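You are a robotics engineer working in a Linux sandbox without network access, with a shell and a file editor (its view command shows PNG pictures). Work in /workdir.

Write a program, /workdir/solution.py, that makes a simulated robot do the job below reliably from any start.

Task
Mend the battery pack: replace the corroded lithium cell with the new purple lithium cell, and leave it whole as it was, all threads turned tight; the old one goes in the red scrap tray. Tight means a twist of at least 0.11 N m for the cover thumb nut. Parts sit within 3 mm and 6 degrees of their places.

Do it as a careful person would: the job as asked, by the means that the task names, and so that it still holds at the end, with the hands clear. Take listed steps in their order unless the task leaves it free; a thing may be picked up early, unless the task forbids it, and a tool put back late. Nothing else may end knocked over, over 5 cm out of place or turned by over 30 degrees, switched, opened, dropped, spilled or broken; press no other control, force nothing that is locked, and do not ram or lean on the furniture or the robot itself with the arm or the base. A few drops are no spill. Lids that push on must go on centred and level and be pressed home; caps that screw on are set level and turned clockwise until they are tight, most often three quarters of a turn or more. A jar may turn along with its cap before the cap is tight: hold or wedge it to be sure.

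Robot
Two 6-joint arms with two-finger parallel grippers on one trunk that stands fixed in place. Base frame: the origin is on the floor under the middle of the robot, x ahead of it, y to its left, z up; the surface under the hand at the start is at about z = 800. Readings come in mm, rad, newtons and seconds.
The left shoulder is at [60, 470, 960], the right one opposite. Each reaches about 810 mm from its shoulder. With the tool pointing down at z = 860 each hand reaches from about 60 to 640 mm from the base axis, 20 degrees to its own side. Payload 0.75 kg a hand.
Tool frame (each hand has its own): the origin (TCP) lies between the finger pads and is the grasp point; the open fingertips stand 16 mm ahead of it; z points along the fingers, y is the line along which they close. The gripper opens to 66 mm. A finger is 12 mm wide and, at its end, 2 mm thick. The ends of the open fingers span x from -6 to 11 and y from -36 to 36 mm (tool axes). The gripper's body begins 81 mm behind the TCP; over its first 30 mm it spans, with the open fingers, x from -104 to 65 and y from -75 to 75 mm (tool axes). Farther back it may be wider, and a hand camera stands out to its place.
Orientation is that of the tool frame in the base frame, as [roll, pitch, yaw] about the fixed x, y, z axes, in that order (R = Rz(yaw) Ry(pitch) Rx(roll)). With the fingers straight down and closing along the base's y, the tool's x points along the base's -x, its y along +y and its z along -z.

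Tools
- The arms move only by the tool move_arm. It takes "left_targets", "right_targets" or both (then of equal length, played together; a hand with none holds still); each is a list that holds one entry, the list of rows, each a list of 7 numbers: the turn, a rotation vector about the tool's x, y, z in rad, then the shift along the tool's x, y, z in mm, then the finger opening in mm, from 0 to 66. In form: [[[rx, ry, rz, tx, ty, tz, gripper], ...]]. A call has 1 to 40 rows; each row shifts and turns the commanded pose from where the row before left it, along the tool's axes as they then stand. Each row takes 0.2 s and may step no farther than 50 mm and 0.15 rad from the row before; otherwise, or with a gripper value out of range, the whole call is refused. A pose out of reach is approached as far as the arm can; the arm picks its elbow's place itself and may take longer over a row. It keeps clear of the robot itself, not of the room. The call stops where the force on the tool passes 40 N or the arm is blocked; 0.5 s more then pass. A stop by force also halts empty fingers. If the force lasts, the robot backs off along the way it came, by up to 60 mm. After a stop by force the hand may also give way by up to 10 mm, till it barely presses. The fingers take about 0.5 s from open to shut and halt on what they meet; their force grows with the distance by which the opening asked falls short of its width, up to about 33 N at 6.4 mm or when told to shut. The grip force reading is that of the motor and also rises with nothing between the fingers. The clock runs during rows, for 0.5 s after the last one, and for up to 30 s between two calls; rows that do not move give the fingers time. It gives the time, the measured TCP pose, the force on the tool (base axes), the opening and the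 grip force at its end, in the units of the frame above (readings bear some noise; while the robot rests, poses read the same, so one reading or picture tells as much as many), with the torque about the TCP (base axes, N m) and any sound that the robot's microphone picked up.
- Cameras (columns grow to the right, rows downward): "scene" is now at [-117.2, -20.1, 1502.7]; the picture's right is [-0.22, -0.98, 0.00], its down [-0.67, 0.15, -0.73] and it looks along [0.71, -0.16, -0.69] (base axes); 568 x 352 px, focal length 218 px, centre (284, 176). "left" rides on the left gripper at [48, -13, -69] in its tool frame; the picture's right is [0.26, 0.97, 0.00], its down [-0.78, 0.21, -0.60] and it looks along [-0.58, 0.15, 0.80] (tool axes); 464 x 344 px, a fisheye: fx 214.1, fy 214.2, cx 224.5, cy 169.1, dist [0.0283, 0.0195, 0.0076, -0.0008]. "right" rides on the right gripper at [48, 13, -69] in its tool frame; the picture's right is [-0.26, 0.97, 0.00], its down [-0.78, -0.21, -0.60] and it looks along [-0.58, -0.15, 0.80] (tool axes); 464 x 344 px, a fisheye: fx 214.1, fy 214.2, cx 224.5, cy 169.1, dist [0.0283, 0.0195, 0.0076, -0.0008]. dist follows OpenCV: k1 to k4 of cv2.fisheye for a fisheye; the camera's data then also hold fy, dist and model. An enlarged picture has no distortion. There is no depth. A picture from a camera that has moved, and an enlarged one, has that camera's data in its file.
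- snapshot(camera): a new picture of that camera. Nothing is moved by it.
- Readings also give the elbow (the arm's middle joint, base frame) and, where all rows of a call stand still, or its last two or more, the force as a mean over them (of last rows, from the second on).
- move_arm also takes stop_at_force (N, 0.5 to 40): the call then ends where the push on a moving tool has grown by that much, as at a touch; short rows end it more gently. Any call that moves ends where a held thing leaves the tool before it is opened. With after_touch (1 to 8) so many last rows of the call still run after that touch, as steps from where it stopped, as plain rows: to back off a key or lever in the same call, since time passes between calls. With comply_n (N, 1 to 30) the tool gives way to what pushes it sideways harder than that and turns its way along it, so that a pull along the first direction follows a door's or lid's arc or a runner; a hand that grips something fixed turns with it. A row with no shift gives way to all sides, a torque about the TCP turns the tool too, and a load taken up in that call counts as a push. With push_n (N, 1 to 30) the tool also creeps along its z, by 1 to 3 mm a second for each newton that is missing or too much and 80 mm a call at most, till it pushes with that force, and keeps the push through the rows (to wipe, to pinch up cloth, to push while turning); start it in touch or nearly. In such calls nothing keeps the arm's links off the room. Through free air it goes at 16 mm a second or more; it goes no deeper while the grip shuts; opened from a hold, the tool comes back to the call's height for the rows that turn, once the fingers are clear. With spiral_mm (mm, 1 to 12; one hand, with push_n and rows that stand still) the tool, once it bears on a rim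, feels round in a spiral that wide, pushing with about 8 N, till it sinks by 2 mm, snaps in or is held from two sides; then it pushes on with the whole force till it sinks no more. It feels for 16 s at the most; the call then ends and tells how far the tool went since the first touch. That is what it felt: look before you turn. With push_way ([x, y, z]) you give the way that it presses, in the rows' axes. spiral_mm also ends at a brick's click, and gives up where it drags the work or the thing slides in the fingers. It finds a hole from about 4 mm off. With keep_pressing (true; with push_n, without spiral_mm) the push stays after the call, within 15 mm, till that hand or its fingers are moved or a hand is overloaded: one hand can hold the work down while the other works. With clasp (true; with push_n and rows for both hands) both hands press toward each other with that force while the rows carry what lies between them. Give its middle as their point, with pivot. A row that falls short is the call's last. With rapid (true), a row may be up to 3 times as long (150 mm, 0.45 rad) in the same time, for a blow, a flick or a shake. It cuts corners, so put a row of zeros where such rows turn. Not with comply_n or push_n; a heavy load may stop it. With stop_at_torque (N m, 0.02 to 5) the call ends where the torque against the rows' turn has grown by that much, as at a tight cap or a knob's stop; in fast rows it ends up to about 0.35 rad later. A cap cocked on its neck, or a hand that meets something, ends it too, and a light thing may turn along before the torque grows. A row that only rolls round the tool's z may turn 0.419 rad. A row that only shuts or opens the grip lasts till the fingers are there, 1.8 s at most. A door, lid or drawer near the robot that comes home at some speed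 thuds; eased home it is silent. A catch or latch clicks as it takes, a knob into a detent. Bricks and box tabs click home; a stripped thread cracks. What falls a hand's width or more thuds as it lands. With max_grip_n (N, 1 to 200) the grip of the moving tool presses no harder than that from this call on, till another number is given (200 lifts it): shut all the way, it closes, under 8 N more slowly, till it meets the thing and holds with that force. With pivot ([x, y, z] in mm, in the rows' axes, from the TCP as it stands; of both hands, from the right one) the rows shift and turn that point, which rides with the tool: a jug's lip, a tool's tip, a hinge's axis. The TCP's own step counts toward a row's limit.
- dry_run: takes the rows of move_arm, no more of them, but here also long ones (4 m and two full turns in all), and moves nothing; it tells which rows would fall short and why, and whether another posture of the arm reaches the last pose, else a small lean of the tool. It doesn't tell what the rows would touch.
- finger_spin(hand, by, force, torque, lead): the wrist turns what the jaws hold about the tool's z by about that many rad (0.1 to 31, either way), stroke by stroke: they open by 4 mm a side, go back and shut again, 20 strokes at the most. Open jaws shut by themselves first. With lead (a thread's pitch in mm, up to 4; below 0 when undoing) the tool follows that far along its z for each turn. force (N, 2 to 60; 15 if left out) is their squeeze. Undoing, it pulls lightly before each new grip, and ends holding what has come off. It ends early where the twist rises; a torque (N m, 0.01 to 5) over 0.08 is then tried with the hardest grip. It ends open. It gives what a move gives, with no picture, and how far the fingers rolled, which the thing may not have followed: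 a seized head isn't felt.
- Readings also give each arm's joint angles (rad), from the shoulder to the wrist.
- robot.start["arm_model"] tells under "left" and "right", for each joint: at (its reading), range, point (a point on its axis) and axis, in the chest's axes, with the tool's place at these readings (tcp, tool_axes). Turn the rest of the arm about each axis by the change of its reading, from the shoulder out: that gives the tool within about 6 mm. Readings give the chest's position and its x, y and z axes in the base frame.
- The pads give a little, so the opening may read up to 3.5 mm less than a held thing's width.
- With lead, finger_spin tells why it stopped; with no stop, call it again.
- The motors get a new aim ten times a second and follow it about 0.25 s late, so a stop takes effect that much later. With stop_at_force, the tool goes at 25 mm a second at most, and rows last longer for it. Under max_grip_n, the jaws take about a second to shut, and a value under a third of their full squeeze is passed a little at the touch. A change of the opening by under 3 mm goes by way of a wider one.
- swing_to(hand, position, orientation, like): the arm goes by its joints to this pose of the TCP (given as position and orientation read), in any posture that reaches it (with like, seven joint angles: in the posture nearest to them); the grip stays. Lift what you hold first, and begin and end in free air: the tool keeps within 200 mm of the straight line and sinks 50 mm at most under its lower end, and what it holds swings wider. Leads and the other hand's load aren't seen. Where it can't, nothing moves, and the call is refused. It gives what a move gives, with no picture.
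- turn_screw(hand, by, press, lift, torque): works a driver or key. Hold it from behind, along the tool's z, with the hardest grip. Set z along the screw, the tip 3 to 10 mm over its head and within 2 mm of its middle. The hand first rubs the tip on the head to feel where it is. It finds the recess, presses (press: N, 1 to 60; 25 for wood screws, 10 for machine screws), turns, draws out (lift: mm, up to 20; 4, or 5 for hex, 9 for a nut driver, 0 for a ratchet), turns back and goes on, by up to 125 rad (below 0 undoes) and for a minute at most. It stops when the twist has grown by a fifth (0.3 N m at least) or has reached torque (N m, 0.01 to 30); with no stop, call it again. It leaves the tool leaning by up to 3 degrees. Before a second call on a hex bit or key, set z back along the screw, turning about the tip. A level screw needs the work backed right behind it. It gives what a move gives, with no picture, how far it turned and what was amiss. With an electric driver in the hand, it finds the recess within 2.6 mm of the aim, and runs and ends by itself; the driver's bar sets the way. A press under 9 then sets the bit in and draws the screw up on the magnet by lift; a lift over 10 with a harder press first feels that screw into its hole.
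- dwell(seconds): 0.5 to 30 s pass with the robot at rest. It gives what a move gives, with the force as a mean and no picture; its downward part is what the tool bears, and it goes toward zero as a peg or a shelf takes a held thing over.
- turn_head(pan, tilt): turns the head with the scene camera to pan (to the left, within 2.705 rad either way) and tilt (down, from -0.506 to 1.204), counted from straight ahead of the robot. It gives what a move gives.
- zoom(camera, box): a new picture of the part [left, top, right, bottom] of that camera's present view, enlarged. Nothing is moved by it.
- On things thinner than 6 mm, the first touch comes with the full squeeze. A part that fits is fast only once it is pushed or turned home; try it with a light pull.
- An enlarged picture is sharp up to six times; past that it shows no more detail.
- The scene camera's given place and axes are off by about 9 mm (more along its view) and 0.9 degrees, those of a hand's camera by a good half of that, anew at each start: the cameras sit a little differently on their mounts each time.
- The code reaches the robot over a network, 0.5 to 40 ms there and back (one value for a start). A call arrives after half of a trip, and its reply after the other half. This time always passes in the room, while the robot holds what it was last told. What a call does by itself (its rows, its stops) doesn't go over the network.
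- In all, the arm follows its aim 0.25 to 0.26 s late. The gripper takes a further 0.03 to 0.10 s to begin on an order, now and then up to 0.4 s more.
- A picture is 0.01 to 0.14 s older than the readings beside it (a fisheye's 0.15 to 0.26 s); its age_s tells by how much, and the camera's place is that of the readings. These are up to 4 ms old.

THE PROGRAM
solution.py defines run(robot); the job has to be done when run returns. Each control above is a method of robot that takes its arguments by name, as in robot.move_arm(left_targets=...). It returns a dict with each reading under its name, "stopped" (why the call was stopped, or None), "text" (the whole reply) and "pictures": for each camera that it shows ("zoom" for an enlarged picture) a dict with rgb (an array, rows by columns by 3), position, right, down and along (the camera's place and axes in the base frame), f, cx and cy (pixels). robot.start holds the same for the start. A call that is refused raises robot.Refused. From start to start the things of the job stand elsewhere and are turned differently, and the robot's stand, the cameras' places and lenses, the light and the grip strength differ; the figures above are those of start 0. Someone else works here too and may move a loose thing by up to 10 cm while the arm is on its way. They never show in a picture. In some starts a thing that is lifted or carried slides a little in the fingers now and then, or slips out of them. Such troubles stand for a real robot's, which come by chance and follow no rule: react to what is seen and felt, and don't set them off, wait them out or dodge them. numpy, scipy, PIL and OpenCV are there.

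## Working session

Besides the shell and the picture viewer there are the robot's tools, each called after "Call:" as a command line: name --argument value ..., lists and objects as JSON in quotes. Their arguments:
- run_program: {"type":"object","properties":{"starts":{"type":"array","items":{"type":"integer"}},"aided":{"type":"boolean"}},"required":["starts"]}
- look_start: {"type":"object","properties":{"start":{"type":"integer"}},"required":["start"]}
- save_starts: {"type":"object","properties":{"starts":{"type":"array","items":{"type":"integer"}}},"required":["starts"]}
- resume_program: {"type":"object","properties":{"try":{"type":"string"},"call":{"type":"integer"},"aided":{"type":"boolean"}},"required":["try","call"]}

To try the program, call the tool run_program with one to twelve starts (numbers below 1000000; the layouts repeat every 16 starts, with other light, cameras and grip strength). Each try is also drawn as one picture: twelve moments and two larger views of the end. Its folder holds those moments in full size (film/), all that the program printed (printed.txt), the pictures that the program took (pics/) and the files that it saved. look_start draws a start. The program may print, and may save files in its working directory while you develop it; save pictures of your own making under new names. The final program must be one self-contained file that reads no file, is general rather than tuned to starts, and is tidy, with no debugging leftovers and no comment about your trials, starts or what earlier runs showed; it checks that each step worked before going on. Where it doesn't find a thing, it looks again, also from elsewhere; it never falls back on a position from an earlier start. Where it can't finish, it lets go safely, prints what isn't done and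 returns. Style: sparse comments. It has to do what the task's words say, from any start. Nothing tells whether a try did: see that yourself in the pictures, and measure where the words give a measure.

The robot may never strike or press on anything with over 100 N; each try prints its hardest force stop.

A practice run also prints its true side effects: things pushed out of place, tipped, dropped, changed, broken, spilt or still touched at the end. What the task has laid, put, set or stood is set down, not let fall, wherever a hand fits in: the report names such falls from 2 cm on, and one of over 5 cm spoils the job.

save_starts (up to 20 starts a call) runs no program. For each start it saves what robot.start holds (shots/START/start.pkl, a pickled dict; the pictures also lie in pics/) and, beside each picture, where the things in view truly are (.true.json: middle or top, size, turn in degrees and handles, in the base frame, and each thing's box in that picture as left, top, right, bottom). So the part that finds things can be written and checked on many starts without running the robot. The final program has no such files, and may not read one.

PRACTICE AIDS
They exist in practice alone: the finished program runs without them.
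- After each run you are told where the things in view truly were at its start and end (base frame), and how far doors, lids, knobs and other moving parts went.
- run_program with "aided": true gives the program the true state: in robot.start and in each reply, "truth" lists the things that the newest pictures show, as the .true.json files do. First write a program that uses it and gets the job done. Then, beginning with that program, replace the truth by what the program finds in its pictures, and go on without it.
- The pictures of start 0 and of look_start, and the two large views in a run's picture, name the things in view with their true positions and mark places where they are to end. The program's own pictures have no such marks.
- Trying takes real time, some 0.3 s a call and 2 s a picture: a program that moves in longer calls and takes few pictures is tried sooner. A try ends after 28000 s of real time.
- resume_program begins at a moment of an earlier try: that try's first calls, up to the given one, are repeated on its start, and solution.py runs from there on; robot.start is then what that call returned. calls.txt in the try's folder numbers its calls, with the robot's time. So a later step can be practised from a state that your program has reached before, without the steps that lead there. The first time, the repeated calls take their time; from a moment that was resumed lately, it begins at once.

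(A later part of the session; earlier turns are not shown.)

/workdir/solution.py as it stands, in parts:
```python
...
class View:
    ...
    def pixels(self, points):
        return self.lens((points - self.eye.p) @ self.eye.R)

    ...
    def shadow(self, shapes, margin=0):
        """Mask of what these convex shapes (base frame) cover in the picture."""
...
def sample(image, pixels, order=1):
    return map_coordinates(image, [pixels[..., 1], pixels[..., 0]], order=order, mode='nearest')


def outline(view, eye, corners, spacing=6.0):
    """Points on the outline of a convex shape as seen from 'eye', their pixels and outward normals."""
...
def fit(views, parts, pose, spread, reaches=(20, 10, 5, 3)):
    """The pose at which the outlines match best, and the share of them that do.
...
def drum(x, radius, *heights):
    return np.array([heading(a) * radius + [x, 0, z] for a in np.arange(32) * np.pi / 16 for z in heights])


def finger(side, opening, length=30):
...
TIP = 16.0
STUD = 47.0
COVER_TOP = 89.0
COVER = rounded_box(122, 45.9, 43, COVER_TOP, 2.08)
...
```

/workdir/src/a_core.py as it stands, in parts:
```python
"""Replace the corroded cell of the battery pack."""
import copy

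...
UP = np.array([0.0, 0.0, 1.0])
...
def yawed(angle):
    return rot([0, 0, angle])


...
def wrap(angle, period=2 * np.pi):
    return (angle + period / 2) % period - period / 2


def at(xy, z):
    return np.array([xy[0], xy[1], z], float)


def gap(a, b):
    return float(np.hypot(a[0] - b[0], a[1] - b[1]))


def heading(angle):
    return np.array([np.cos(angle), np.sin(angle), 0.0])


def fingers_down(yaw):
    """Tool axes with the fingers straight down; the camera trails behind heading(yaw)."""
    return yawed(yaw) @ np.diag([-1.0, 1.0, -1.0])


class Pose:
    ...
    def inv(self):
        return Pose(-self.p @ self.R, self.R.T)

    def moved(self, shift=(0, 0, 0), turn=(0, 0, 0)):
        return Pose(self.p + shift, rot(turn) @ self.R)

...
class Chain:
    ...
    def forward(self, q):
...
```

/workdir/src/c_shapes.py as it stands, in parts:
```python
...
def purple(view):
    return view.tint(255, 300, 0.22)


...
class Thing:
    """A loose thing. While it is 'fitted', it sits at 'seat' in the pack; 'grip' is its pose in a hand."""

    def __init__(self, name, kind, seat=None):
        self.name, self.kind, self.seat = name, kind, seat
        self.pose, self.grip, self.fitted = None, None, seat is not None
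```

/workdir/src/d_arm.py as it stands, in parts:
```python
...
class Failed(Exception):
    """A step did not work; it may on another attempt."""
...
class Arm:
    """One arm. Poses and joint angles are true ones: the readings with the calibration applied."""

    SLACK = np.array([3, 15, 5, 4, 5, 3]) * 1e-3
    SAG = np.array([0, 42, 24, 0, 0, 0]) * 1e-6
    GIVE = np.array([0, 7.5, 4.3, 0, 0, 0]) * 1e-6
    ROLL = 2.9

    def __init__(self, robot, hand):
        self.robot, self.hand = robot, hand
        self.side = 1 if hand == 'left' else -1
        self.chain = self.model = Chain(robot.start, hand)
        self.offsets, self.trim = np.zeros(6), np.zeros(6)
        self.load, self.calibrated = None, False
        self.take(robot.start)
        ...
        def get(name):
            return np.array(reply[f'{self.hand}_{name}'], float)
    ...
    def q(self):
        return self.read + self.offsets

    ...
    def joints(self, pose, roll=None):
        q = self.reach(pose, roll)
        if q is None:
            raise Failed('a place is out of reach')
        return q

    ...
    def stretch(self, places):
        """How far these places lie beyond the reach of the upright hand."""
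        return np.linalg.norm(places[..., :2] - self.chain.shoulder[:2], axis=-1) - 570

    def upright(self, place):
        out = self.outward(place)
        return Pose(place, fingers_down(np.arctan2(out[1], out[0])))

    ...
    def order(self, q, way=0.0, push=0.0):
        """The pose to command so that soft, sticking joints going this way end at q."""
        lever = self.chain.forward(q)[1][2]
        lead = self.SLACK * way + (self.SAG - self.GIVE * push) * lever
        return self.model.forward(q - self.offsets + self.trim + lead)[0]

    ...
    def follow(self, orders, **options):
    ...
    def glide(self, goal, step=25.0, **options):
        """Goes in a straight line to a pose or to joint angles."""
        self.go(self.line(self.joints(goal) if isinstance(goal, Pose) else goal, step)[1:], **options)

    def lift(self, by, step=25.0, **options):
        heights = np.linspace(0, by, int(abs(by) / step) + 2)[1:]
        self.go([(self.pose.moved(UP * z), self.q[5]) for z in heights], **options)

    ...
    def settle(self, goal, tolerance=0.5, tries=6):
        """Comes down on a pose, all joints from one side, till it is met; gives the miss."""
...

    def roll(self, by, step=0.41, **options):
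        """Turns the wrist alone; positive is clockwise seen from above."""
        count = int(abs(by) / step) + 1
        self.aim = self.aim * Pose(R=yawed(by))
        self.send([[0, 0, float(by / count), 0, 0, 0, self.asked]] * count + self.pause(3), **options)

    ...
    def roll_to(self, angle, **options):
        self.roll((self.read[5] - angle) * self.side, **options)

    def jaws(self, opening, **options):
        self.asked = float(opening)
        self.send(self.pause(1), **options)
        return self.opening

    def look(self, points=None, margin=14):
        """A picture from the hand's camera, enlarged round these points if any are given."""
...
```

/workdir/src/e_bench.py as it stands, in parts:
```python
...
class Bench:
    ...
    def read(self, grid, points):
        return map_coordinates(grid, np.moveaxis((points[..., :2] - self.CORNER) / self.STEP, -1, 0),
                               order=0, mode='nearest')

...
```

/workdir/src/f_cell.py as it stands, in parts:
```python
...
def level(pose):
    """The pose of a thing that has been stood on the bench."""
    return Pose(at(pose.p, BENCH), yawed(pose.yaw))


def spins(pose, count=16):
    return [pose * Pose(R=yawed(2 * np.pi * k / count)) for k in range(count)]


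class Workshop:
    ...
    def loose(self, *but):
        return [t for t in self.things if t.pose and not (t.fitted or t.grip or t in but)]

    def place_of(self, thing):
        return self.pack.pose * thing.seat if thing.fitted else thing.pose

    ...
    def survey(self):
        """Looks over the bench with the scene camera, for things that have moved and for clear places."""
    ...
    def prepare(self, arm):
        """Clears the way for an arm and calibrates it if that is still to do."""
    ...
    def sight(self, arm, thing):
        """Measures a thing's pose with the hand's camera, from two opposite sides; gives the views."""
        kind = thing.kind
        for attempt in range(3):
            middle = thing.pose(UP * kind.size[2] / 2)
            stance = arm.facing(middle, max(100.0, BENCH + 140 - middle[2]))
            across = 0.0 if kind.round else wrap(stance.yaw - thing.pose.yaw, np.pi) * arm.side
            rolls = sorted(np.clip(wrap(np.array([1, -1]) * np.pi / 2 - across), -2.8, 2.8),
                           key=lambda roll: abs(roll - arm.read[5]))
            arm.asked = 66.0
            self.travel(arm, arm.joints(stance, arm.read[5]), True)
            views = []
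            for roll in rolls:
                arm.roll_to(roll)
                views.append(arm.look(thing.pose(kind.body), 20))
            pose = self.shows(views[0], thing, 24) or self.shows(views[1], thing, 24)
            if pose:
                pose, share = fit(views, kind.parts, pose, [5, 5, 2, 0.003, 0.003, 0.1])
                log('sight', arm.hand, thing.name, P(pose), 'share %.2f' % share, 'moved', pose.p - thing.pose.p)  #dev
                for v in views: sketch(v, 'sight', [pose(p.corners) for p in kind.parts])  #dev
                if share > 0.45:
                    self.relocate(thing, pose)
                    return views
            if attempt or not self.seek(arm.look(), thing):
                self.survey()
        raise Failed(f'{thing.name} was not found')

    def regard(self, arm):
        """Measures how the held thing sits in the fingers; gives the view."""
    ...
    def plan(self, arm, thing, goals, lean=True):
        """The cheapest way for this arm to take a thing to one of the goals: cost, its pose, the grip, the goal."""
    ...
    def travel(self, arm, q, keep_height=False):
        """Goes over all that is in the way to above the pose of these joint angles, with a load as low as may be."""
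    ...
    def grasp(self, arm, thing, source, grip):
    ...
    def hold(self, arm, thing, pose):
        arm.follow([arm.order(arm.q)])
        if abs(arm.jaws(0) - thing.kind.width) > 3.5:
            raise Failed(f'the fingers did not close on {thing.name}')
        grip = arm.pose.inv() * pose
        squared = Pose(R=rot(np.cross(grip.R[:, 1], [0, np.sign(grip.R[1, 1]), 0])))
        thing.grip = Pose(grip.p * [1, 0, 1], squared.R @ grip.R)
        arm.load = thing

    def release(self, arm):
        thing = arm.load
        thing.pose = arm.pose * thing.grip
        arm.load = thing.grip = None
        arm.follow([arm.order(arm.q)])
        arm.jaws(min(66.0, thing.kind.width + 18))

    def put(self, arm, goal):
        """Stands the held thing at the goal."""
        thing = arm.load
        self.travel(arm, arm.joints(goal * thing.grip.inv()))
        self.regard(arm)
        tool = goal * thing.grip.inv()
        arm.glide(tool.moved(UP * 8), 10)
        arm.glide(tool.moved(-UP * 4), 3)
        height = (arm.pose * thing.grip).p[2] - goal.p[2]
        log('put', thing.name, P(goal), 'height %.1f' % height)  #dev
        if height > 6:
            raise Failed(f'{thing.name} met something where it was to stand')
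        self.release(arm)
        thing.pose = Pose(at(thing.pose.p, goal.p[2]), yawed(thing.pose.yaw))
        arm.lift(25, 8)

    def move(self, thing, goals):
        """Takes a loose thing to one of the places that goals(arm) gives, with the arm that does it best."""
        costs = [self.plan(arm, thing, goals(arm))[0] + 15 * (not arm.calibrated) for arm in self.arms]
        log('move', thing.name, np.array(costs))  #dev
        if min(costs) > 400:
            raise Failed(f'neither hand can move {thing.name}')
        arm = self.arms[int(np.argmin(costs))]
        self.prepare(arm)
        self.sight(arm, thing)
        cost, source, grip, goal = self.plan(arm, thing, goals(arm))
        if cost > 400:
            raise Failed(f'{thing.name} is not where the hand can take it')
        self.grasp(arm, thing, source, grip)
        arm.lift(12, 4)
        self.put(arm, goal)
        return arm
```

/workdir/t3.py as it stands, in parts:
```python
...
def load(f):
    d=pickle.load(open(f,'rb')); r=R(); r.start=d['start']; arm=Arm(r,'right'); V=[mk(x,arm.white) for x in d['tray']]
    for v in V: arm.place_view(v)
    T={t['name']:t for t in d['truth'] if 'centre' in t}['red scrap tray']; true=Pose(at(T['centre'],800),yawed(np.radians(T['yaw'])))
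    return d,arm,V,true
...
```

```bash
cd /workdir && sed -i 's/arm.glide(tool.moved(-UP \* 4), 3)/arm.glide(tool.moved(-UP * 6), 3)/' src/f_cell.py && mv src/f_cell.py src/f_shop.py && python3 - <<'E'
s=open('/workdir/src/d_arm.py').read()
s=s.replace('''    def roll(self, by''','''    def press(self, force):
        """Holds the place, bearing down with about this force."""
        self.follow([self.order(self.q, 0.0, force)])

    def roll(self, by''')
open('/workdir/src/d_arm.py','w').write(s)
s=open('/workdir/src/f_shop.py').read()
s=s.replace("arm.follow([arm.order(arm.q)])","arm.press(0)")
open('/workdir/src/f_shop.py','w').write(s)
E
cat > src/g_job.py <<'E'


# ---------------------------------------------------------------- the job

NUDGES = [np.zeros(3)] * 2 + [heading(a) for a in np.array([0, 3, 1, 4, 2, 5]) * np.pi / 3]
THREAD = 5.0
LEAD = 0.75 / (2 * np.pi)
TIGHT = 0.2


class Job(Workshop):
    def __init__(self, robot):
        self.tray, self.new = Thing('the scrap tray', TRAY), Thing('the new cell', CELL)
        self.old = Thing('the corroded cell', OLD_CELL, Pose(UP * CELL_FOOT))
        self.cover = Thing('the cover', COVER, Pose(UP * COVER_FOOT))
        self.board = Thing('the contact board', BOARD, Pose(UP * BOARD_FOOT))
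        self.nuts = [Thing(f'thumb nut {k + 1}', NUT, Pose([x, 0, COVER_TOP])) for k, x in enumerate((STUD, -STUD))]
        super().__init__(robot, [Thing('the pack', PACK), self.tray, self.new, self.cover, self.board, self.old,
                                 *self.nuts])
        self.arm = self.home = None
        self.undone = {nut: 0.0 for nut in self.nuts}

    def steps(self):
        return [('finding the things', self.set_up),
                *[(f'taking off {nut.name}', partial(self.unscrew, nut)) for nut in self.nuts],
                ('taking off the cover', partial(self.take_off, self.cover)),
                ('taking off the contact board', partial(self.take_off, self.board)),
                ('putting the corroded cell in the scrap tray', self.scrap),
                ('putting in the new cell', partial(self.put_on, self.new, COVER_FOOT - CELL_FOOT)),
                ('putting back the contact board', partial(self.put_on, self.board, STUD_TOP - BOARD_FOOT)),
                ('putting back the cover', partial(self.put_on, self.cover, STUD_TOP + 3 - COVER_TOP)),
                *[(f'tightening {nut.name}', partial(self.screw, nut)) for nut in self.nuts],
                ('putting the pack back in its place', self.tidy)]

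    def relocate(self, thing, pose):
        if thing is self.pack and self.home:
            studs = [[STUD, 0, 0], [-STUD, 0, 0]]
            if np.linalg.norm(pose(studs) - thing.pose(studs), axis=1).min() > 25:
                turn = UP * wrap(pose.yaw - thing.pose.yaw)
                self.home = self.home.moved(at(pose.p - thing.pose.p, 0), turn)
                log('PACK MOVED BY SOMEONE')  #dev
        thing.pose = pose

    def mark(self, thing, fitted):
        thing.fitted = fitted
        self.pack.kind = PACK if self.cover.fitted else BOARDED if self.board.fitted else BARE

    def set_up(self):
        self.survey()
        for thing in (self.pack, self.tray, self.new):
            if thing.pose is None:
                raise Failed(f'{thing.name} was not found')
        self.home = self.home or self.pack.pose
        room = self.bench.room(self.loose(), None)
        self.arm = max(self.arms, key=lambda arm: ((room > 40) & (arm.stretch(self.bench.GRID) < 0)).sum())
        if self.arm.stretch(self.pack.pose([nut.seat.p for nut in self.nuts])).max() > -15:
            self.move(self.pack, lambda arm: self.spots(self.pack, [self.arm, arm], self.pack.pose.p))
            self.arm.calibrated = False
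        self.prepare(self.arm)

    def aside(self, thing):
        """Where a part that comes off the pack is to wait."""
        cost, source, grip, goal = self.plan(self.arm, thing, self.spots(thing, [self.arm], self.pack.pose.p), False)
        if goal is None:
            raise Failed(f'there is no room for {thing.name}')
        return source, grip, goal

    # the nuts

    def watch_pack(self, nut):
        """Measures the pack again from close over a nut; gives the view, or None if the pack is not seen there."""
        pack = self.pack
        view = self.arm.look(pack.pose(drum(nut.seat.p[0], 30, COVER_TOP, 100)))
        if self.arm.load:
            view.hidden |= view.shadow([view.tool(self.arm.load.grip(NUT.body * [1.3, 1.3, 1]))], 3)
        pose, share = fit([view], PACK.held, pack.pose, [4, 4, 0.05, 5e-4, 5e-4, 0.08])
        log('   watch share %.2f' % share, pose.p - pack.pose.p, '%.1f' % np.degrees(pose.yaw - pack.pose.yaw))  #dev
        sketch(view, 'watch', [pose(SHELL)])  #dev
        if share < 0.55:
            return None
        pack.pose = pose
        return view

    def round_nut(self, nut, height, roll):
        """Brings the open fingers round a nut that stands this high on its stud, and closes them."""
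        arm = self.arm

        def goal():
            return arm.joints(arm.upright(self.place_of(nut)(UP * (height + 2.5 + TIP))), roll)

        arm.asked = 28.0
        if gap(arm.pose.p, self.place_of(nut).p) > 6 or arm.pose.p[2] > BENCH + 125:
            self.travel(arm, np.r_[goal()[:5], arm.q[5]])
        else:
            arm.jaws(28)
        arm.roll_to(roll)
        if not self.watch_pack(nut):
            raise Failed('the pack is not where it was')
        miss = arm.chain.forward(goal())[0].p - arm.pose.p
        if np.hypot(*miss[:2]) > 0.8 or abs(miss[2]) > 1.5:
            miss = arm.settle(goal())
            log('   centre', miss)  #dev
        arm.press(0)
        if abs(arm.jaws(0) - NUT.width) > 3 or abs(miss[2]) > 3.5:
            raise Failed(f'the fingers did not close on {nut.name}')

    def unscrew(self, nut):
        arm = self.arm
        if not nut.fitted:
            return
        self.survey()
        self.sight(arm, self.pack)
        goal = self.aside(nut)[2]
        for _ in range(12):
            self.round_nut(nut, min(THREAD, self.undone[nut] * LEAD), -arm.ROLL * arm.side)
            arm.press(8 if self.undone[nut] else 14)
            if not self.undone[nut]:
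                arm.roll(-1.0, 0.12)
            arm.roll_to(arm.ROLL * arm.side)
            log('   undo', arm.pose.p, arm.opening, arm.torque[2], arm.force)  #dev
            arm.press(0)
            self.undone[nut] += 2 * arm.ROLL
            if self.undone[nut] * LEAD > THREAD + 0.4 and self.lift_nut(nut):
                return self.put(arm, goal)
        raise Failed(f'{nut.name} does not come off')

    def lift_nut(self, nut):
        """Lifts the nut, and tells whether it came away from the pack."""
        arm = self.arm
        nut.grip, arm.load = Pose(UP * (TIP + 2.5), fingers_down(0)), nut
        self.mark(nut, False)
        arm.lift(14, 3)
        if self.watch_pack(nut):
            return True
        arm.lift(-14, 3)
        nut.grip = arm.load = None
        self.mark(nut, True)
        return False

    def screw(self, nut):
        arm = self.arm
        if not nut.fitted:
            self.fetch(nut)
            self.sleeve(nut)
        else:
            self.sight(arm, self.pack)
        for stroke in range(14):
            if arm.opening > NUT.width + 3:
                self.round_nut(nut, np.clip(self.undone[nut] * LEAD, 0, THREAD), arm.ROLL * arm.side)
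            arm.press(8)
            tight = self.turn_home(nut)
            arm.press(0)
            arm.jaws(28)
            if tight:
                return
        raise Failed(f'{nut.name} does not turn tight')

    def turn_home(self, nut):
        """Turns the gripped nut clockwise as far as the wrist goes; tells whether it became tight."""
        arm = self.arm
        out = []  #dev
        while arm.read[5] * arm.side + arm.ROLL > 0.1:
            before = arm.read[5]
            left = before * arm.side + arm.ROLL
            if self.undone[nut] > 12 and arm.torque[2] < 0.12:
                arm.roll(left, stop_at_torque=0.12)
            else:
                arm.roll(min(left, 0.25 if arm.torque[2] < 0.1 else 0.08))
            self.undone[nut] -= abs(arm.read[5] - before)
            out.append('%.1f:%.2f' % (self.undone[nut], arm.torque[2]))  #dev
            if arm.torque[2] > TIGHT:
                break
        log('   do', arm.pose.p, arm.opening, arm.force, *out)  #dev
        return arm.torque[2] > TIGHT

    def sleeve(self, nut):
        """Sets the held nut over the tip of its stud."""
        arm, outward = self.arm, np.sign(nut.seat.p[0])
        facing = Pose(R=yawed(np.pi * (outward > 0)))

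        def tool(point):
            pose = self.pack.pose * Pose(point) * facing * nut.grip.inv()
            roll = arm.joints(pose, 0.0)
            needed = wrap(pose.yaw - arm.chain.forward(roll)[0].yaw) * arm.side
            spare = Pose(R=yawed((np.clip(needed, -2.7, 2.7) - needed) * arm.side))
            return self.pack.pose * Pose(point) * facing * spare * nut.grip.inv()

        for _ in range(2):
            rest = tool(nut.seat.p - [18 * outward, 0, 0])
            self.travel(arm, arm.joints(rest))
            if not self.watch_pack(nut):
                raise Failed('the pack is not where it was')
            rest = tool(nut.seat.p - [18 * outward, 0, 0])
            arm.glide(rest.moved(UP * 4), 6)
            arm.glide(rest.moved(-UP * 9), 3)
            nut.grip = nut.grip.moved(UP * (arm.pose.p[2] - rest.p[2]))
            log('touch %.2f' % (arm.pose.p[2] - rest.p[2]))  #dev
            view = self.watch_pack(nut)
            if not view:
                raise Failed('the pack is not where it was')
            view.hidden = view.shadow([view.tool(finger(side, view.opening)) for side in (1, -1)], 3)
            held, share = fit([view], NUT.held, view.tool * nut.grip, [2, 0.7, 0.1, 0.003, 0.003, 0.003], (4, 2, 1))
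            log('in hand %.2f' % share, (view.tool.inv() * held).p)  #dev
            if share > 0.4:
                nut.grip = view.tool.inv() * held
            tip = self.pack.pose * Pose(at(nut.seat.p, STUD_TOP))
            stud, share = fit([view], [STUD_PART], tip, [1, 1, 0.1, 1e-4, 1e-4, 1e-4], (2, 1.2, 0.8))
            log('stud %.2f' % share, (tip.inv() * stud).p)  #dev
            sketch(view, 'sleeve', [held(p.corners) for p in NUT.held] + [stud(STUD_PART.corners)])  #dev
            point = self.pack.pose.inv()((stud if share > 0.5 else tip).p)
            arm.lift(14, 5)
            for nudge in NUDGES:
                if self.peck(tool(point + nudge), 0.3) > 2.2:
                    nut.grip = arm.load = None
                    self.undone[nut] = THREAD / LEAD
                    return self.mark(nut, True)
        raise Failed(f'{nut.name} does not go on its stud')

    # cover, board and cells

    def peck(self, entry, tolerance):
        """Lowers the load from just above the pose where it has to enter; gives how far it sank."""
        arm = self.arm
        above = entry.moved(UP * 2)
        miss = arm.settle(above, tolerance, 5)
        if miss[2] < -2.5:
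            return -1.0
        arm.glide(entry.moved(-UP * 10), 2.5)
        depth = entry.p[2] - arm.pose.p[2]
        log('   peck miss', miss, 'depth %.1f' % depth, 'drift', (arm.pose.p - entry.p)[:2])  #dev
        if depth < 2.2:
            arm.glide(entry.moved(UP * 5), 4)
        return depth

    def lift_out(self, thing, source, grip):
        arm = self.arm
        self.grasp(arm, thing, source, grip)
        self.mark(thing, False)
        clear = COVER_FOOT if thing is self.old else STUD_TOP
        arm.lift(clear + 8 - thing.seat.p[2], 5)

    def take_off(self, thing):
        if thing.fitted:
            self.survey()
            self.sight(self.arm, self.pack)
            source, grip, goal = self.aside(thing)
            self.lift_out(thing, source, grip)
            self.put(self.arm, goal)

    def find_corroded(self, views):
        """The place in the pack of the one cell whose top is not purple."""
        shares = []
        for x in (PITCH, 0.0, -PITCH):
            ring = self.pack.pose(drum(x, 7.2, CELL_FOOT + 64))
            seen = [(sample(purple(v), v.pixels(ring), 0), sample(v.hidden, v.pixels(ring), 0) == 0) for v in views]
            shares.append((sum((a & b).sum() for a, b in seen) / max(1, sum(b.sum() for _, b in seen)), x))
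        log('purple', shares)  #dev
        (least, x), (second, _), _ = sorted(shares)
        if least > 0.35 or second < 0.5:
            raise Failed('the corroded cell cannot be told from the others')
        return Pose([x, 0, CELL_FOOT])

    def in_tray(self, arm=None):
        return [(pose, 0.0) for pose in spins(Pose(at(self.tray.pose.p, BENCH + 4)))]

    def scrap(self):
        old = self.old
        self.survey()
        if old.fitted:
            old.seat = self.new.seat = self.find_corroded(self.sight(self.arm, self.pack))
            cost, source, grip, goal = self.plan(self.arm, old, self.in_tray(), False)
            if cost > 100:
                nearest = min(self.arms, key=lambda arm: arm.stretch(self.tray.pose.p))
                spots = self.spots(old, [self.arm, nearest], self.tray.pose.p)
                cost, source, grip, goal = self.plan(self.arm, old, spots, False)
            if goal is None:
                raise Failed(f'there is no room for {old.name}')
            self.lift_out(old, source, grip)
            self.put(self.arm, goal)
            self.survey()
        arm = self.arm if gap(old.pose.p, self.tray.pose.p) < 30 else self.move(old, self.in_tray)
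        self.sight(arm, self.tray)
        self.sight(arm, old)
        if (np.abs(self.tray.pose.inv()(old.pose.p))[:2] > [38, 31]).any():
            raise Failed(f'{old.name} is not in the tray')

    def fetch(self, thing):
        """Takes a part from the bench into the working hand, having measured the pack."""
        arm = self.arm
        self.survey()
        if arm.stretch(thing.pose.p) > 0:
            self.move(thing, lambda carrier: self.spots(thing, [arm, carrier], thing.pose.p))
            self.survey()
        self.sight(arm, self.pack)
        self.sight(arm, thing)
        seats = spins(self.pack.pose * thing.seat, 16 if thing.kind is NUT else 2 if thing.kind.round else 1)
        cost, source, grip, goal = self.plan(arm, thing, [(seat, 0.0) for seat in seats], False)
        if goal is None:
            raise Failed(f'{thing.name} is not where the hand can take it')
        self.grasp(arm, thing, source, grip)
        arm.lift(12, 4)
        return self.pack.pose.inv() * goal

    def put_on(self, thing, travel):
        """Fits a part that has to be lined up this far above its seat."""
        arm, pack = self.arm, self.pack
        seat = self.fetch(thing)

        def tool(shift):
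            return pack.pose * seat.moved(shift) * thing.grip.inv()

        side = np.sign(pack.pose.inv()(arm.pose.p)[1])
        self.travel(arm, arm.joints(tool([0, 0 if thing.kind.round else 65 * side, 0])))
        self.regard(arm)
        view = arm.look()
        view.hidden |= view.shadow([view.tool(thing.grip(thing.kind.body))], 3)
        pose, share = fit([view], pack.kind.parts, pack.pose, [3, 3, 0.05, 5e-4, 5e-4, 0.05])
        log('check pack %.2f' % share, pose.p - pack.pose.p, '%.1f' % np.degrees(pose.yaw - pack.pose.yaw))  #dev
        sketch(view, 'check', [pose(p.corners) for p in pack.kind.parts])  #dev
        if share < 0.3 or gap(pose.p, pack.pose.p) > 4:
            raise Failed('the pack is not where it was')
        self.travel(arm, arm.joints(tool([0, 0, 0])))
        arm.glide(tool(UP * (travel + 8)), 5)
        for nudge in NUDGES:
            if self.peck(tool(nudge * 1.3 + UP * travel), 0.4) > 6:
                break
            arm.glide(tool(UP * (travel + 8)), 5)
            self.regard(arm)
        else:
            raise Failed(f'{thing.name} does not go into its place')
        sunk = (arm.pose * thing.grip).p[2] - (pack.pose * seat).p[2]
        arm.lift(-sunk - 9, 3)
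        proud = (arm.pose * thing.grip).p[2] - (pack.pose * seat).p[2]
        log('seated', thing.name, 'proud %.1f' % proud)  #dev
        if proud > 3:
            raise Failed(f'{thing.name} does not go home')
        self.release(arm)
        self.mark(thing, True)
        arm.lift(30, 8)

    def tidy(self):
        self.survey()
        self.sight(self.arm, self.pack)
        if gap(self.pack.pose.p, self.home.p) > 20 or abs(wrap(self.pack.pose.yaw - self.home.yaw)) > 0.2:
            self.move(self.pack, lambda arm: [(level(self.home), 0.0)])
        self.survey()

    # trouble

    def let_go(self):
        """Stands down what a hand still holds, and lifts the hands clear."""
        for arm in self.arms:
            thing = arm.load
            if thing and arm.opening > thing.kind.width - 5:
                spots = self.spots(thing, [arm], arm.pose.p)
                goal = min(spots, key=lambda s: s[1] + 10 * abs(wrap(s[0].yaw - (arm.pose * thing.grip).yaw)))[0]
                self.put(arm, goal)
            elif thing:
                thing.pose = level(arm.pose * thing.grip)
                arm.load = thing.grip = None
            if arm.pose.p[2] < BENCH + 130:
                arm.press(0)
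                arm.jaws(min(66.0, max(arm.opening + 12, 30.0)))
                arm.lift(BENCH + 130 - arm.pose.p[2], 10)

    def do(self, first=0):
        steps = self.steps()
        for k, (name, action) in list(enumerate(steps))[first:]:
            checkpoint(self, k)  #dev
            for attempt in range(5):
                try:
                    log('==', name, attempt)  #dev
                    action()
                    break
                except (Failed, self.robot.Refused) as trouble:
                    print(f'{name}: {trouble}')
                    log('TROUBLE', name, trouble)  #dev
                    self.let_go()
            else:
                print('not done:', ', '.join(name for name, _ in steps[k:]))
                return
        print('done')


def run(robot):
    Job(robot).do()
E
sed -i 's/^import copy$/import copy\nfrom functools import partial/' src/a_core.py
sed -i 's/ROLL = 2.9/ROLL = 2.85/' src/d_arm.py
cat > devlib.py <<'E'

# ---- dev
import pickle, time, os, traceback
np.set_printoptions(precision=2, suppress=True, linewidth=200)
LOG=open('log.txt','w'); SPY=[None]; N=[0]
def log(*a): print('%6.1f #%d'%(SPY[0].t,SPY[0].n),*a,file=LOG); LOG.flush()
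def sketch(view,name,bodies,traces=()):
    im=np.clip(view.rgb,0,255).astype(np.uint8).copy()
    for corners in bodies:
        for p in outline(view,view.eye,corners)[1]: cv2.circle(im,tuple(np.round(np.clip(p,-999,999)).astype(int)),0,(0,255,255),-1)
    N[0]+=1; cv2.imwrite('k%04d_%03d_%s.jpg'%(SPY[0].n,N[0],name),im[:,:,::-1])
class Spy:
    def __init__(s,r): s._r=r; s.truth=r.start.get('truth'); s.last=r.start; s.t=r.start.get('t',0); s.n=0; s.start=r.start; s.Refused=r.Refused; SPY[0]=s
    def __getattr__(s,n):
        f=getattr(s._r,n)
        def g(**k):
            s.n+=1
            try: r=f(**k)
            except s.Refused as e: log('      REFUSED',n,e); raise
            s.truth=r.get('truth') or s.truth; s.last=r; s.t=r.get('t',s.t)
            if 'pictures' not in r or not r['pictures']:
                ex=[l for l in r['text'].split('\n') if not l.startswith(('left_','right_','t:','chest','head')) and l.strip() and 'joints allow' not in l]
                if ex or r['stopped']: log('      NOTE',n,r['stopped'],str(ex)[:300])
            return r
        return g
    def things(s,*names): return [(t['name'][-9:],t.get('centre'),t.get('yaw'),t.get('tilt')) for t in s.truth or [] if any(n in t['name'] for n in names)]
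def P(p): return '%s yaw %.1f'%(p.p.round(1),np.degrees(p.yaw))+(' tilt %.1f'%np.degrees(p.tilt) if p.tilt>.01 else '')
KINDS=dict(PACK=PACK,BOARDED=BOARDED,BARE=BARE,COVER=COVER,BOARD=BOARD,NUT=NUT,CELL=CELL,OLD_CELL=OLD_CELL,TRAY=TRAY)
CLASSES={c.__name__:c for c in (Pose,Chain,View,Thing,Arm,Bench,Job)}
def _new(name): return CLASSES[name].__new__(CLASSES[name])
class Pk(pickle.Pickler):
    def persistent_id(s,o):
        if isinstance(o,Spy): return 'robot'
        if isinstance(o,Kind): return [k for k in KINDS if KINDS[k] is o][0]
        if isinstance(o,type) and o.__name__ in CLASSES and CLASSES[o.__name__] is o: return 'class '+o.__name__
class Up(pickle.Unpickler):
    def persistent_load(s,p): return SPY[0] if p=='robot' else CLASSES[p[6:]] if p.startswith('class ') else KINDS[p]
def checkpoint(job,k):
    log('CHECKPOINT',k,'call',SPY[0].n,'cpu %.0f'%time.process_time(),SPY[0].things('case','lithium','contact','cover'))
    for a in job.arms:
        a.last_fit=None; a.wide.rgb=a.wide.rgb[...,:1].astype(np.uint8); a.wide.smooth=a.wide.hsv=None
    with open('state%d.pkl'%k,'wb') as f: Pk(f,2).dump((job,SPY[0].n))
RESUME=None
def run(robot):
    robot=Spy(robot)
    try:
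        if RESUME:
            job,robot.n=Up(open('/workdir/runs/%s/state%d.pkl'%RESUME,'rb')).load(); main(job,RESUME[1])
        else: main(Job(robot),0)
    except Exception: log(traceback.format_exc()); raise
    log('END',robot.things('case','lithium','contact','cover'))
def main(job,k): job.do(k)
E
cat > build.sh <<'E'
# usage: build.sh [extra.py] ; dev build
cd /workdir; cat src/[a-g]_*.py devlib.py $1 > solution.py; python3 -m py_compile solution.py
E
sh build.sh; python3 -m pyflakes solution.py 2>/dev/null | head
```

```text
(no output)
```

Call:
run_program --starts '[28]' --aided true

```text
start 28: the program ran to its end; ended at 926 s after 820 calls; force stops 0; side effects: none; picture: runs/020_start28/film.png
truly, at the start (base frame, mm): battery case middle [322.0, 161.0, 849.0], turned -95.0 degrees; purple lithium cell middle [413.0, 71.0, 832.0], turned 27.0 degrees; orange battery cover middle [322.0, 161.0, 865.0], turned -95.0 degrees; cover thumb nut middle [326.0, 208.0, 894.0], turned -95.0 degrees; cover thumb nut middle [318.0, 114.0, 894.0], turned -95.0 degrees; red scrap tray top [319.0, -94.0, 804.0], turned 25.0 degrees; red scrap tray middle [319.0, -94.0, 812.0], turned 25.0 degrees; parts scale tare button middle [524.0, 75.0, 819.0], slid to -0.0 (shut 0.0, open 2.0); steel parts dish middle [570.0, -100.0, 821.0], turned -90.0 degrees; purple spare board middle [495.0, 295.0, 804.0], turned -113.0 degrees; silver rechargeable cell middle [540.0, 330.0, 807.0], turned 169.0 degrees; circuit board with a cold joint middle [550.0, 470.0, 806.0], turned -84.0 degrees; wing nut middle [508.0, 535.0, 807.0], turned -50.0 degrees; blue rechargeable cell middle [570.0, 330.0, 807.0], turned 174.0 degrees; large washer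 middle [503.0, 575.0, 801.0], turned -10.0 degrees; parts scale middle [610.0, 130.0, 809.0], turned -90.0 degrees
truly, at the end (base frame, mm): battery case middle [318.0, 184.0, 849.0], turned -86.0 degrees; purple lithium cell middle [316.0, 207.0, 838.0], turned -97.0 degrees; purple lithium cell middle [424.0, 98.0, 809.0], turned 0.0 degrees; purple lithium cell middle [320.0, 160.0, 838.0], turned -97.0 degrees; blue contact board middle [414.0, 285.0, 807.0], turned -58.0 degrees; orange battery cover middle [331.0, 420.0, 823.0], turned 31.0 degrees; cover thumb nut middle [333.0, 316.0, 805.0], turned 137.0 degrees; cover thumb nut middle [288.0, 22.0, 805.0], turned 136.0 degrees; corroded lithium cell middle [319.0, -92.0, 836.0], turned -19.0 degrees; red scrap tray top [319.0, -93.0, 804.0], turned 25.0 degrees; purple spare board middle [495.0, 295.0, 804.0], turned -113.0 degrees; wing nut middle [508.0, 535.0, 807.0], turned -50.0 degrees; silver rechargeable cell middle [540.0, 330.0, 807.0], turned 169.0 degrees; circuit board with a cold joint middle [550.0, 470.0, 806.0], turned -84.0 degrees; blue rechargeable cell middle [570.0, 330.0, 807.0], turned 174.0 degrees; red scrap tray middle [319.0, -93.0, 812.0], turned 25.0 degrees
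truly, parts that move: parts scale tare button slides from 0 (shut) to 2 (open) mm: -0 at the start, -0 to -0 on the way, -0 at the end; top drawer unit drawer slides from 0 (shut) to 455 (open) mm: 0 at the start, 0 to 0 on the way, 0 at the end
putting in the new cell: the new cell does not go into its place
putting in the new cell: the new cell does not go into its place
putting in the new cell: the new cell was not found
putting in the new cell: the new cell was not found
putting in the new cell: the new cell was not found
not done: putting in the new cell, putting back the contact board, putting back the cover, tightening thumb nut 1, tightening thumb nut 2, putting the pack back in its place
```

```bash
cd /workdir && grep -v -E "shows|survey|watch|undo" runs/020_start28/log.txt | cut -c1-190 | head -130
```

```text
   0.0 #0 CHECKPOINT 0 call 0 cpu 1 [('tery case', [322.0, 161.0, 849.0], -95.0, 0), ('hium cell', [413.0, 71.0, 832.0], 27.0, 0), ('ery cover', [322.0, 161.0, 865.0], -95.0, 0), ('thumb nut
   0.0 #0 == finding the things 0
   7.1 #7    seek the pack 0.58 [296. 156. 800.] yaw 85.0
   7.1 #7    seek the scrap tray 0.59 [304. -88. 800.] yaw 25.0
   7.1 #7    seek the new cell 0.73 [388.  76. 800.] yaw 0.0
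  36.1 #36 calibrated left [298.7 159.8 798.9] yaw 83.5 [ 0.04 -0.5   0.66  2.58  0.66 -0.8 ] [ 4.51 -2.73 -9.22] [ 47.31 475.88 960.  ] share 0.82
  36.1 #36 CHECKPOINT 1 call 36 cpu 3 [('tery case', [322.0, 161.0, 849.0], -95.0, 0), ('hium cell', [413.0, 71.0, 832.0], 27.0, 0), ('ery cover', [322.0, 161.0, 865.0], -95.0, 0), ('thumb n
  36.1 #36 == taking off thumb nut 1 0
  49.0 #46 sight left the pack [298.8 160.4 798.6] yaw 83.5 share 0.88 moved [ 0.08  0.61 -0.33]
  54.5 #52    centre [-0.37  0.17  0.66]
  84.7 #73    centre [-0.2   0.2  -0.16]
 112.2 #93    centre [ 0.19 -0.09 -0.1 ]
 126.8 #104    centre [0.03 0.22 0.06]
 168.8 #134 regard thumb nut 1 share 0.53 [-0.85 -0.06  2.59] [-0.14  1.42  0.05] grip [ 0.85 -0.06 15.91]
 171.4 #136 put thumb nut 1 [312. 316. 800.] yaw -22.5 height -0.3
 174.4 #139 CHECKPOINT 2 call 139 cpu 4 [('tery case', [326.0, 170.0, 849.0], -85.0, 0), ('hium cell', [413.0, 71.0, 832.0], 27.0, 0), ('ery cover', [326.0, 170.0, 865.0], -85.0, 0), ('thumb
 174.4 #139 == taking off thumb nut 2 0
 186.5 #149 sight left the pack [302.4 169.5 799. ] yaw 93.8 share 0.88 moved [ 0.9  -0.5   0.31]
 192.1 #155    centre [-0.04 -0.1  -0.62]
 209.1 #167    centre [-0.18  0.09 -0.01]
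 223.8 #178    centre [0.03 0.12 0.96]
 238.2 #189    centre [ 0.36  0.32 -0.53]
 278.2 #218    centre [-0.23 -0.27 -0.23]
 292.6 #229    centre [0.15 0.22 0.34]
 309.0 #241 regard thumb nut 2 share 0.50 [-2.21 -0.06  1.6 ] [-0.01  2.37  0.03] grip [ 2.21 -0.06 16.9 ]
 309.0 #241 regard thumb nut 2 share 0.49 [-2.23 -0.06  1.62] [-0.02  2.43  0.03] grip [ 2.23 -0.06 16.88]
 311.4 #243 put thumb nut 2 [264.  20. 800.] yaw -67.5 height -1.5
 314.6 #246 CHECKPOINT 3 call 246 cpu 6 [('tery case', [322.0, 172.0, 849.0], -85.0, 0), ('hium cell', [413.0, 71.0, 832.0], 27.0, 0), ('ery cover', [322.0, 172.0, 865.0], -85.0, 0), ('thumb
 314.6 #246 == taking off the cover 0
 328.1 #256 sight left the pack [298.9 171.7 798.8] yaw 93.7 share 0.87 moved [-0.14  0.04 -0.23]
 334.4 #260 grasp the cover miss [ 0.16 -0.34  0.32] q [ 0.88  0.27  1.84 -0.    1.03 -0.62] lean 0.00
 345.2 #267 regard the cover share 1.00 [ 1.07  0.06 -4.95] [ 0.3  -0.9   0.15] grip [ 2.05 -0.06 42.45]
 347.6 #269 put the cover [312. 420. 800.] yaw -150.0 height -0.5
 350.5 #272 CHECKPOINT 4 call 272 cpu 6 [('tery case', [322.0, 172.0, 849.0], -85.0, 0), ('hium cell', [413.0, 71.0, 832.0], 27.0, 0), ('ery cover', [331.0, 420.0, 823.0], 31.0, 0), ('thumb 
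 350.5 #272 == taking off the contact board 0
 362.2 #282 sight left the pack [298.4 171.4 798.8] yaw 93.7 share 0.84 moved [-0.46 -0.33 -0.03]
 368.4 #286 grasp the contact board miss [-0.4  -0.2  -0.58] q [ 0.88  0.25  1.82  0.    1.06 -0.63] lean 0.01
 376.7 #293 regard the contact board share 1.00 [ 0.88 -0.2  -3.43] [ 0.1  -0.97  0.1 ] grip [ 2.25  0.2  24.41]
 379.3 #295 put the contact board [392. 284. 800.] yaw 120.0 height -0.9
 382.3 #298 CHECKPOINT 5 call 298 cpu 7 [('tery case', [321.0, 173.0, 849.0], -85.0, 0), ('hium cell', [413.0, 71.0, 832.0], 27.0, 0), ('act board', [414.0, 285.0, 807.0], -58.0, 0), ('ery c
 382.3 #298 == putting the corroded cell in the scrap tray 0
 394.9 #308 sight left the pack [298.1 171.8 798.6] yaw 93.6 share 0.82 moved [-0.37  0.44 -0.2 ]
 394.9 #308 purple [(np.float64(0.671875), 24.0), (np.float64(0.0), 0.0), (np.float64(1.0), -24.0)]
 401.5 #312 grasp the corroded cell miss [0.19 0.48 0.12] q [ 0.88  0.3   1.85  0.01  0.99 -0.63] lean 0.01
 410.4 #319 regard the corroded cell share 0.07 [-0.19  0.04  0.06] [-0.06 -0.68 -0.  ] grip [ 1.79  0.04 60.14]
 410.4 #319 regard the corroded cell share 0.06 [-0.2   0.05  0.09] [-0.08 -0.73 -0.  ] grip [ 1.8   0.05 60.11]
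 413.2 #321 put the corroded cell [336.  24. 800.] yaw -67.5 height -1.7
 421.0 #327    seek the corroded cell 0.2 [344.2  36.4 800. ] yaw -67.3
 421.0 #327 move the corroded cell [17.69 15.57]
 450.3 #356 calibrated right [299.1 -86.2 799.7] yaw 24.6 [ 0.35  0.57 -0.63 -2.33 -1.14  1.21] [-2.6   4.7   4.18] [  32.8  -458.13  960.  ] share 0.79
 459.9 #363 sight right the corroded cell [342.7  34.2 797.3] yaw -69.7 share 1.00 moved [ 6.53  9.84 -2.68]
 467.9 #371 grasp the corroded cell miss [0.1  0.09 0.47] q [1.01 0.99 0.64 0.   1.51 1.04] lean 0.00
 475.5 #379 regard the corroded cell share 0.92 [0.17 0.11 1.11] [-0.26 -0.54 -0.  ] grip [ 2.22  0.11 59.01]
 478.2 #381 put the corroded cell [299.1 -86.2 804. ] yaw 45.0 height -0.9
 489.4 #392 sight right the scrap tray [300.  -85.5 799.4] yaw 24.6 share 1.00 moved [ 0.97  0.74 -0.35]
 496.1 #399 sight right the corroded cell [299.8 -84.1 802.7] yaw 40.9 share 1.00 moved [-0.37 -0.17 -1.26]
 496.1 #399 CHECKPOINT 6 call 399 cpu 11 [('tery case', [320.0, 174.0, 849.0], -85.0, 0), ('hium cell', [413.0, 71.0, 832.0], 27.0, 0), ('ery cover', [331.0, 420.0, 823.0], 31.0, 0), ('thumb
 496.1 #399 == putting in the new cell 0
 510.6 #409 sight left the pack [296.8 173.4 798.4] yaw 94.1 share 0.82 moved [-1.26  1.58 -0.19]
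 518.3 #416 sight left the new cell [388.6  68.8 799. ] yaw 1.5 share 0.47 moved [ 1.24 -6.55 -1.02]
 526.1 #422 grasp the new cell miss [ 0.23  0.1  -0.2 ] q [ 0.87  0.73  1.12 -0.    1.29  0.11] lean 0.00
 533.4 #429 regard the new cell share 0.55 [-2.89 -1.63  5.63] [-0.19 -1.38 -0.16] grip [ 4.68 -1.63 53.22]
 534.2 #431 check pack 1.00 [-0.1   0.23  0.  ] -0.1
 548.8 #446 regard the new cell share 0.79 [ 0.33  0.9  -1.71] [0.04 1.62 0.02] grip [ 4.31 -0.75 54.92]
 553.9 #451    peck miss [-0.22  0.25 -1.05] depth -0.6 drift [ 0.64 -6.41]
 556.5 #455 regard the new cell share 0.75 [-5.89  0.27  3.56] [0.29 6.85 0.04] grip [10.18 -0.45 51.33]
 566.4 #466    peck miss [-0.16  0.65 -1.09] depth -2.5 drift [ 1.09 -5.43]
 569.1 #470 regard the new cell share 0.51 [-1.27  0.47  2.13] [0.62 0.91 0.03] grip [11.18  0.01 49.06]
 578.6 #483 regard the new cell share 0.66 [-4.58 -0.54 -0.08] [-0.48  6.13  0.01] grip [15.73 -0.51 48.51]
 588.4 #494    peck miss [-0.28  0.8  -1.03] depth 1.9 drift [ 0.8  -2.33]
 591.3 #498 regard the new cell share 0.51 [1.28 0.42 1.34] [ 0.91 -8.93  0.28] grip [14.16 -0.1  47.52]
 601.0 #509    peck miss [-0.57 -1.05  0.88] depth 1.3 drift [ 0.79 -0.2 ]
 603.4 #513 regard the new cell share 0.78 [-4.74  0.08  5.43] [ 2.73  3.09 -0.18] grip [18.38 -0.15 41.68]
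 613.0 #524    peck miss [0.46 0.4  0.38] depth 4.9 drift [0.31 0.36]
 614.9 #527 regard the new cell share 0.62 [ 0.3   0.15 -1.09] [-0.34  1.33  0.06] grip [18.24  0.08 42.8 ]
 624.7 #538    peck miss [-0.18 -0.03 -1.05] depth -1.5 drift [ 1.32 -4.47]
 628.1 #543 regard the new cell share 0.53 [-3.63 -0.12  3.74] [0.78 1.95 0.01] grip [21.19 -0.3  38.52]
 628.1 #543 TROUBLE putting in the new cell the new cell does not go into its place
 633.1 #547 regard the new cell share 0.83 [-0.77 -0.35 -2.27] [-4.15 13.92  0.62] grip [22.41 -0.48 40.6 ]
 636.3 #549 put the new cell [360.  32. 800.] yaw -90.0 height 0.3
 643.0 #555 == putting in the new cell 1
 656.1 #565 sight left the pack [294.4 172.6 798.7] yaw 94.1 share 0.82 moved [-2.43 -0.81  0.31]
 663.8 #572 sight left the new cell [361.7  31.1 799.2] yaw -90.4 share 0.45 moved [-1.32 -0.13 -0.79]
 664.7 #574    seek the new cell 0.35 [363.   31.2 800. ] yaw -89.5
 678.5 #584 sight left the new cell [361.5  31.  798.9] yaw -89.6 share 0.45 moved [-1.52 -0.22 -1.12]
 685.0 #588 grasp the new cell miss [-0.19 -0.32  1.7 ] q [0.95 0.79 1.01 0.   1.34 0.17] lean 0.00
 693.1 #596 regard the new cell share 0.66 [-2.37 -2.19  8.02] [ 0.19 -3.21 -0.3 ] grip [ 4.7  -2.19 50.81]
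 693.9 #598 check pack 1.00 [-0.35  0.28  0.  ] -0.1
 708.8 #611    peck miss [-0.04  3.11 -2.15] depth 3.0 drift [-0.59 -4.02]
 710.7 #614 regard the new cell share 0.48 [ 0.64  3.22 -1.31] [ 1.07 -2.06  0.02] grip [ 3.97  1.03 52.07]
 710.7 #614 regard the new cell share 0.45 [ 0.39  3.17 -1.34] [ 1.16 -1.86  0.05] grip [ 4.21  0.98 52.11]
 720.2 #625    peck miss [-1.02 -1.24  0.63] depth 3.4 drift [2.28 2.08]
 722.1 #628 regard the new cell share 0.42 [-0.07  3.35 -2.08] [ 1.01 -1.52 -0.07] grip [ 4.63  1.17 52.88]
 722.1 #628 regard the new cell share 0.42 [ 0.16  3.42 -2.89] [ 0.52 -1.21 -0.16] grip [ 4.35  1.24 53.67]
 731.7 #639    peck miss [0.9  1.08 0.06] depth 3.4 drift [1.66 0.8 ]
 733.6 #642 regard the new cell share 0.32 [ 0.25  3.45 -3.02] [ 0.76 -1.56 -0.16] grip [ 4.25  1.27 53.79]
 733.6 #642 regard the new cell share 0.32 [ 0.17  3.43 -3.32] [ 0.65 -1.25 -0.09] grip [ 4.32  1.25 54.1 ]
 743.1 #653    peck miss [ 0.9   0.42 -0.19] depth 3.4 drift [1.46 1.76]
 745.1 #656 regard the new cell share 0.38 [ 0.33  3.54 -3.31] [ 0.6  -1.33 -0.11] grip [ 4.16  1.36 54.08]
 745.1 #656 regard the new cell share 0.39 [ 0.12  3.49 -3.2 ] [ 0.69 -1.16 -0.09] grip [ 4.38  1.31 53.98]
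 754.7 #667    peck miss [0.23 0.18 0.62] depth 3.7 drift [1.55 0.77]
 756.6 #670 regard the new cell share 0.40 [ 0.33  3.54 -3.45] [ 0.58 -1.33 -0.14] grip [ 4.15  1.36 54.22]
 756.6 #670 regard the new cell share 0.40 [ 0.17  3.52 -3.44] [ 0.69 -1.16 -0.22] grip [ 4.31  1.34 54.22]
 759.9 #673    peck miss [-0.07 -0.34 -0.04] depth 2.8 drift [0.3  1.56]
 761.8 #676 regard the new cell share 0.39 [-0.01  3.43 -3.08] [ 0.44 -0.87 -0.01] grip [ 4.51  1.25 53.87]
 761.8 #676 regard the new cell share 0.39 [-0.09  3.41 -3.26] [ 0.35 -0.67 -0.07] grip [ 4.58  1.23 54.05]
 766.5 #681    peck miss [-0.2  -0.32  0.33] depth 3.7 drift [2.13 1.93]
 768.4 #684 regard the new cell share 0.42 [ 0.14  3.43 -2.9 ] [ 0.62 -1.31 -0.23] grip [ 4.37  1.25 53.68]
 768.4 #684 regard the new cell share 0.41 [ 0.01  3.43 -3.1 ] [ 0.6  -1.02 -0.15] grip [ 4.49  1.25 53.89]
 774.9 #691    peck miss [ 0.04 -0.22  0.44] depth 3.5 drift [0.21 0.93]
 776.8 #694 regard the new cell share 0.37 [ 0.07  3.43 -3.21] [ 0.44 -1.1  -0.12] grip [ 4.42  1.25 53.99]
 776.8 #694 regard the new cell share 0.38 [ 0.09  3.42 -2.98] [ 0.49 -1.27 -0.09] grip [ 4.42  1.24 53.76]
 776.8 #694 TROUBLE putting in the new cell the new cell does not go into its place
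 782.1 #699 regard the new cell share 0.37 [ 0.12  3.69 -1.85] [ 1.48 -2.08 -0.07] grip [ 4.45  1.5  52.63]
 782.1 #699 regard the new cell share 0.38 [-0.1   3.64 -1.96] [ 1.49 -1.79 -0.03] grip [ 4.67  1.46 52.76]
 785.1 #701 put the new cell [400. 104. 800.] yaw -90.0 height -0.9
 791.4 #707 == putting in the new cell 2
 795.7 #710    seek the new cell 0.31 [420.9 275.  800. ] yaw -89.7
 804.1 #717 sight left the pack [295.1 183.2 798.3] yaw 92.8 share 0.81 moved [ 0.74 10.58 -0.43]
 811.7 #724 sight left the new cell [399.3  82.  798.6] yaw -92.1 share 0.13 moved [ -1.62 -21.    -1.42]
 812.5 #726    seek the new cell 0.49 [396.9 103.  800. ] yaw -89.7
 819.0 #733 sight left the new cell [395.1  79.7 791. ] yaw -90.2 share 0.10 moved [ -1.98 -22.45  -8.99]
 824.6 #736    seek the new cell 0.34 [421.  274.1 800. ] yaw -90.6
 833.9 #743 sight left the new cell [397.9  79.6 795.1] yaw -93.1 share 0.12 moved [  0.87 -22.53  -4.92]
 839.5 #746    seek the new cell 0.34 [421.  274.1 800. ] yaw -90.6
 839.5 #746 TROUBLE putting in the new cell the new cell was not found
 839.5 #746 == putting in the new cell 3
 839.5 #747    seek the new cell 0.32 [421.  274.1 800. ] yaw -90.6
 848.1 #754 sight left the pack [295.2 183.2 798.6] yaw 92.8 share 0.80 moved [0.1  0.06 0.28]
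 855.6 #761 sight left the new cell [399.   82.1 799. ] yaw -88.2 share 0.13 moved [  2.   -20.07  -1.05]
```

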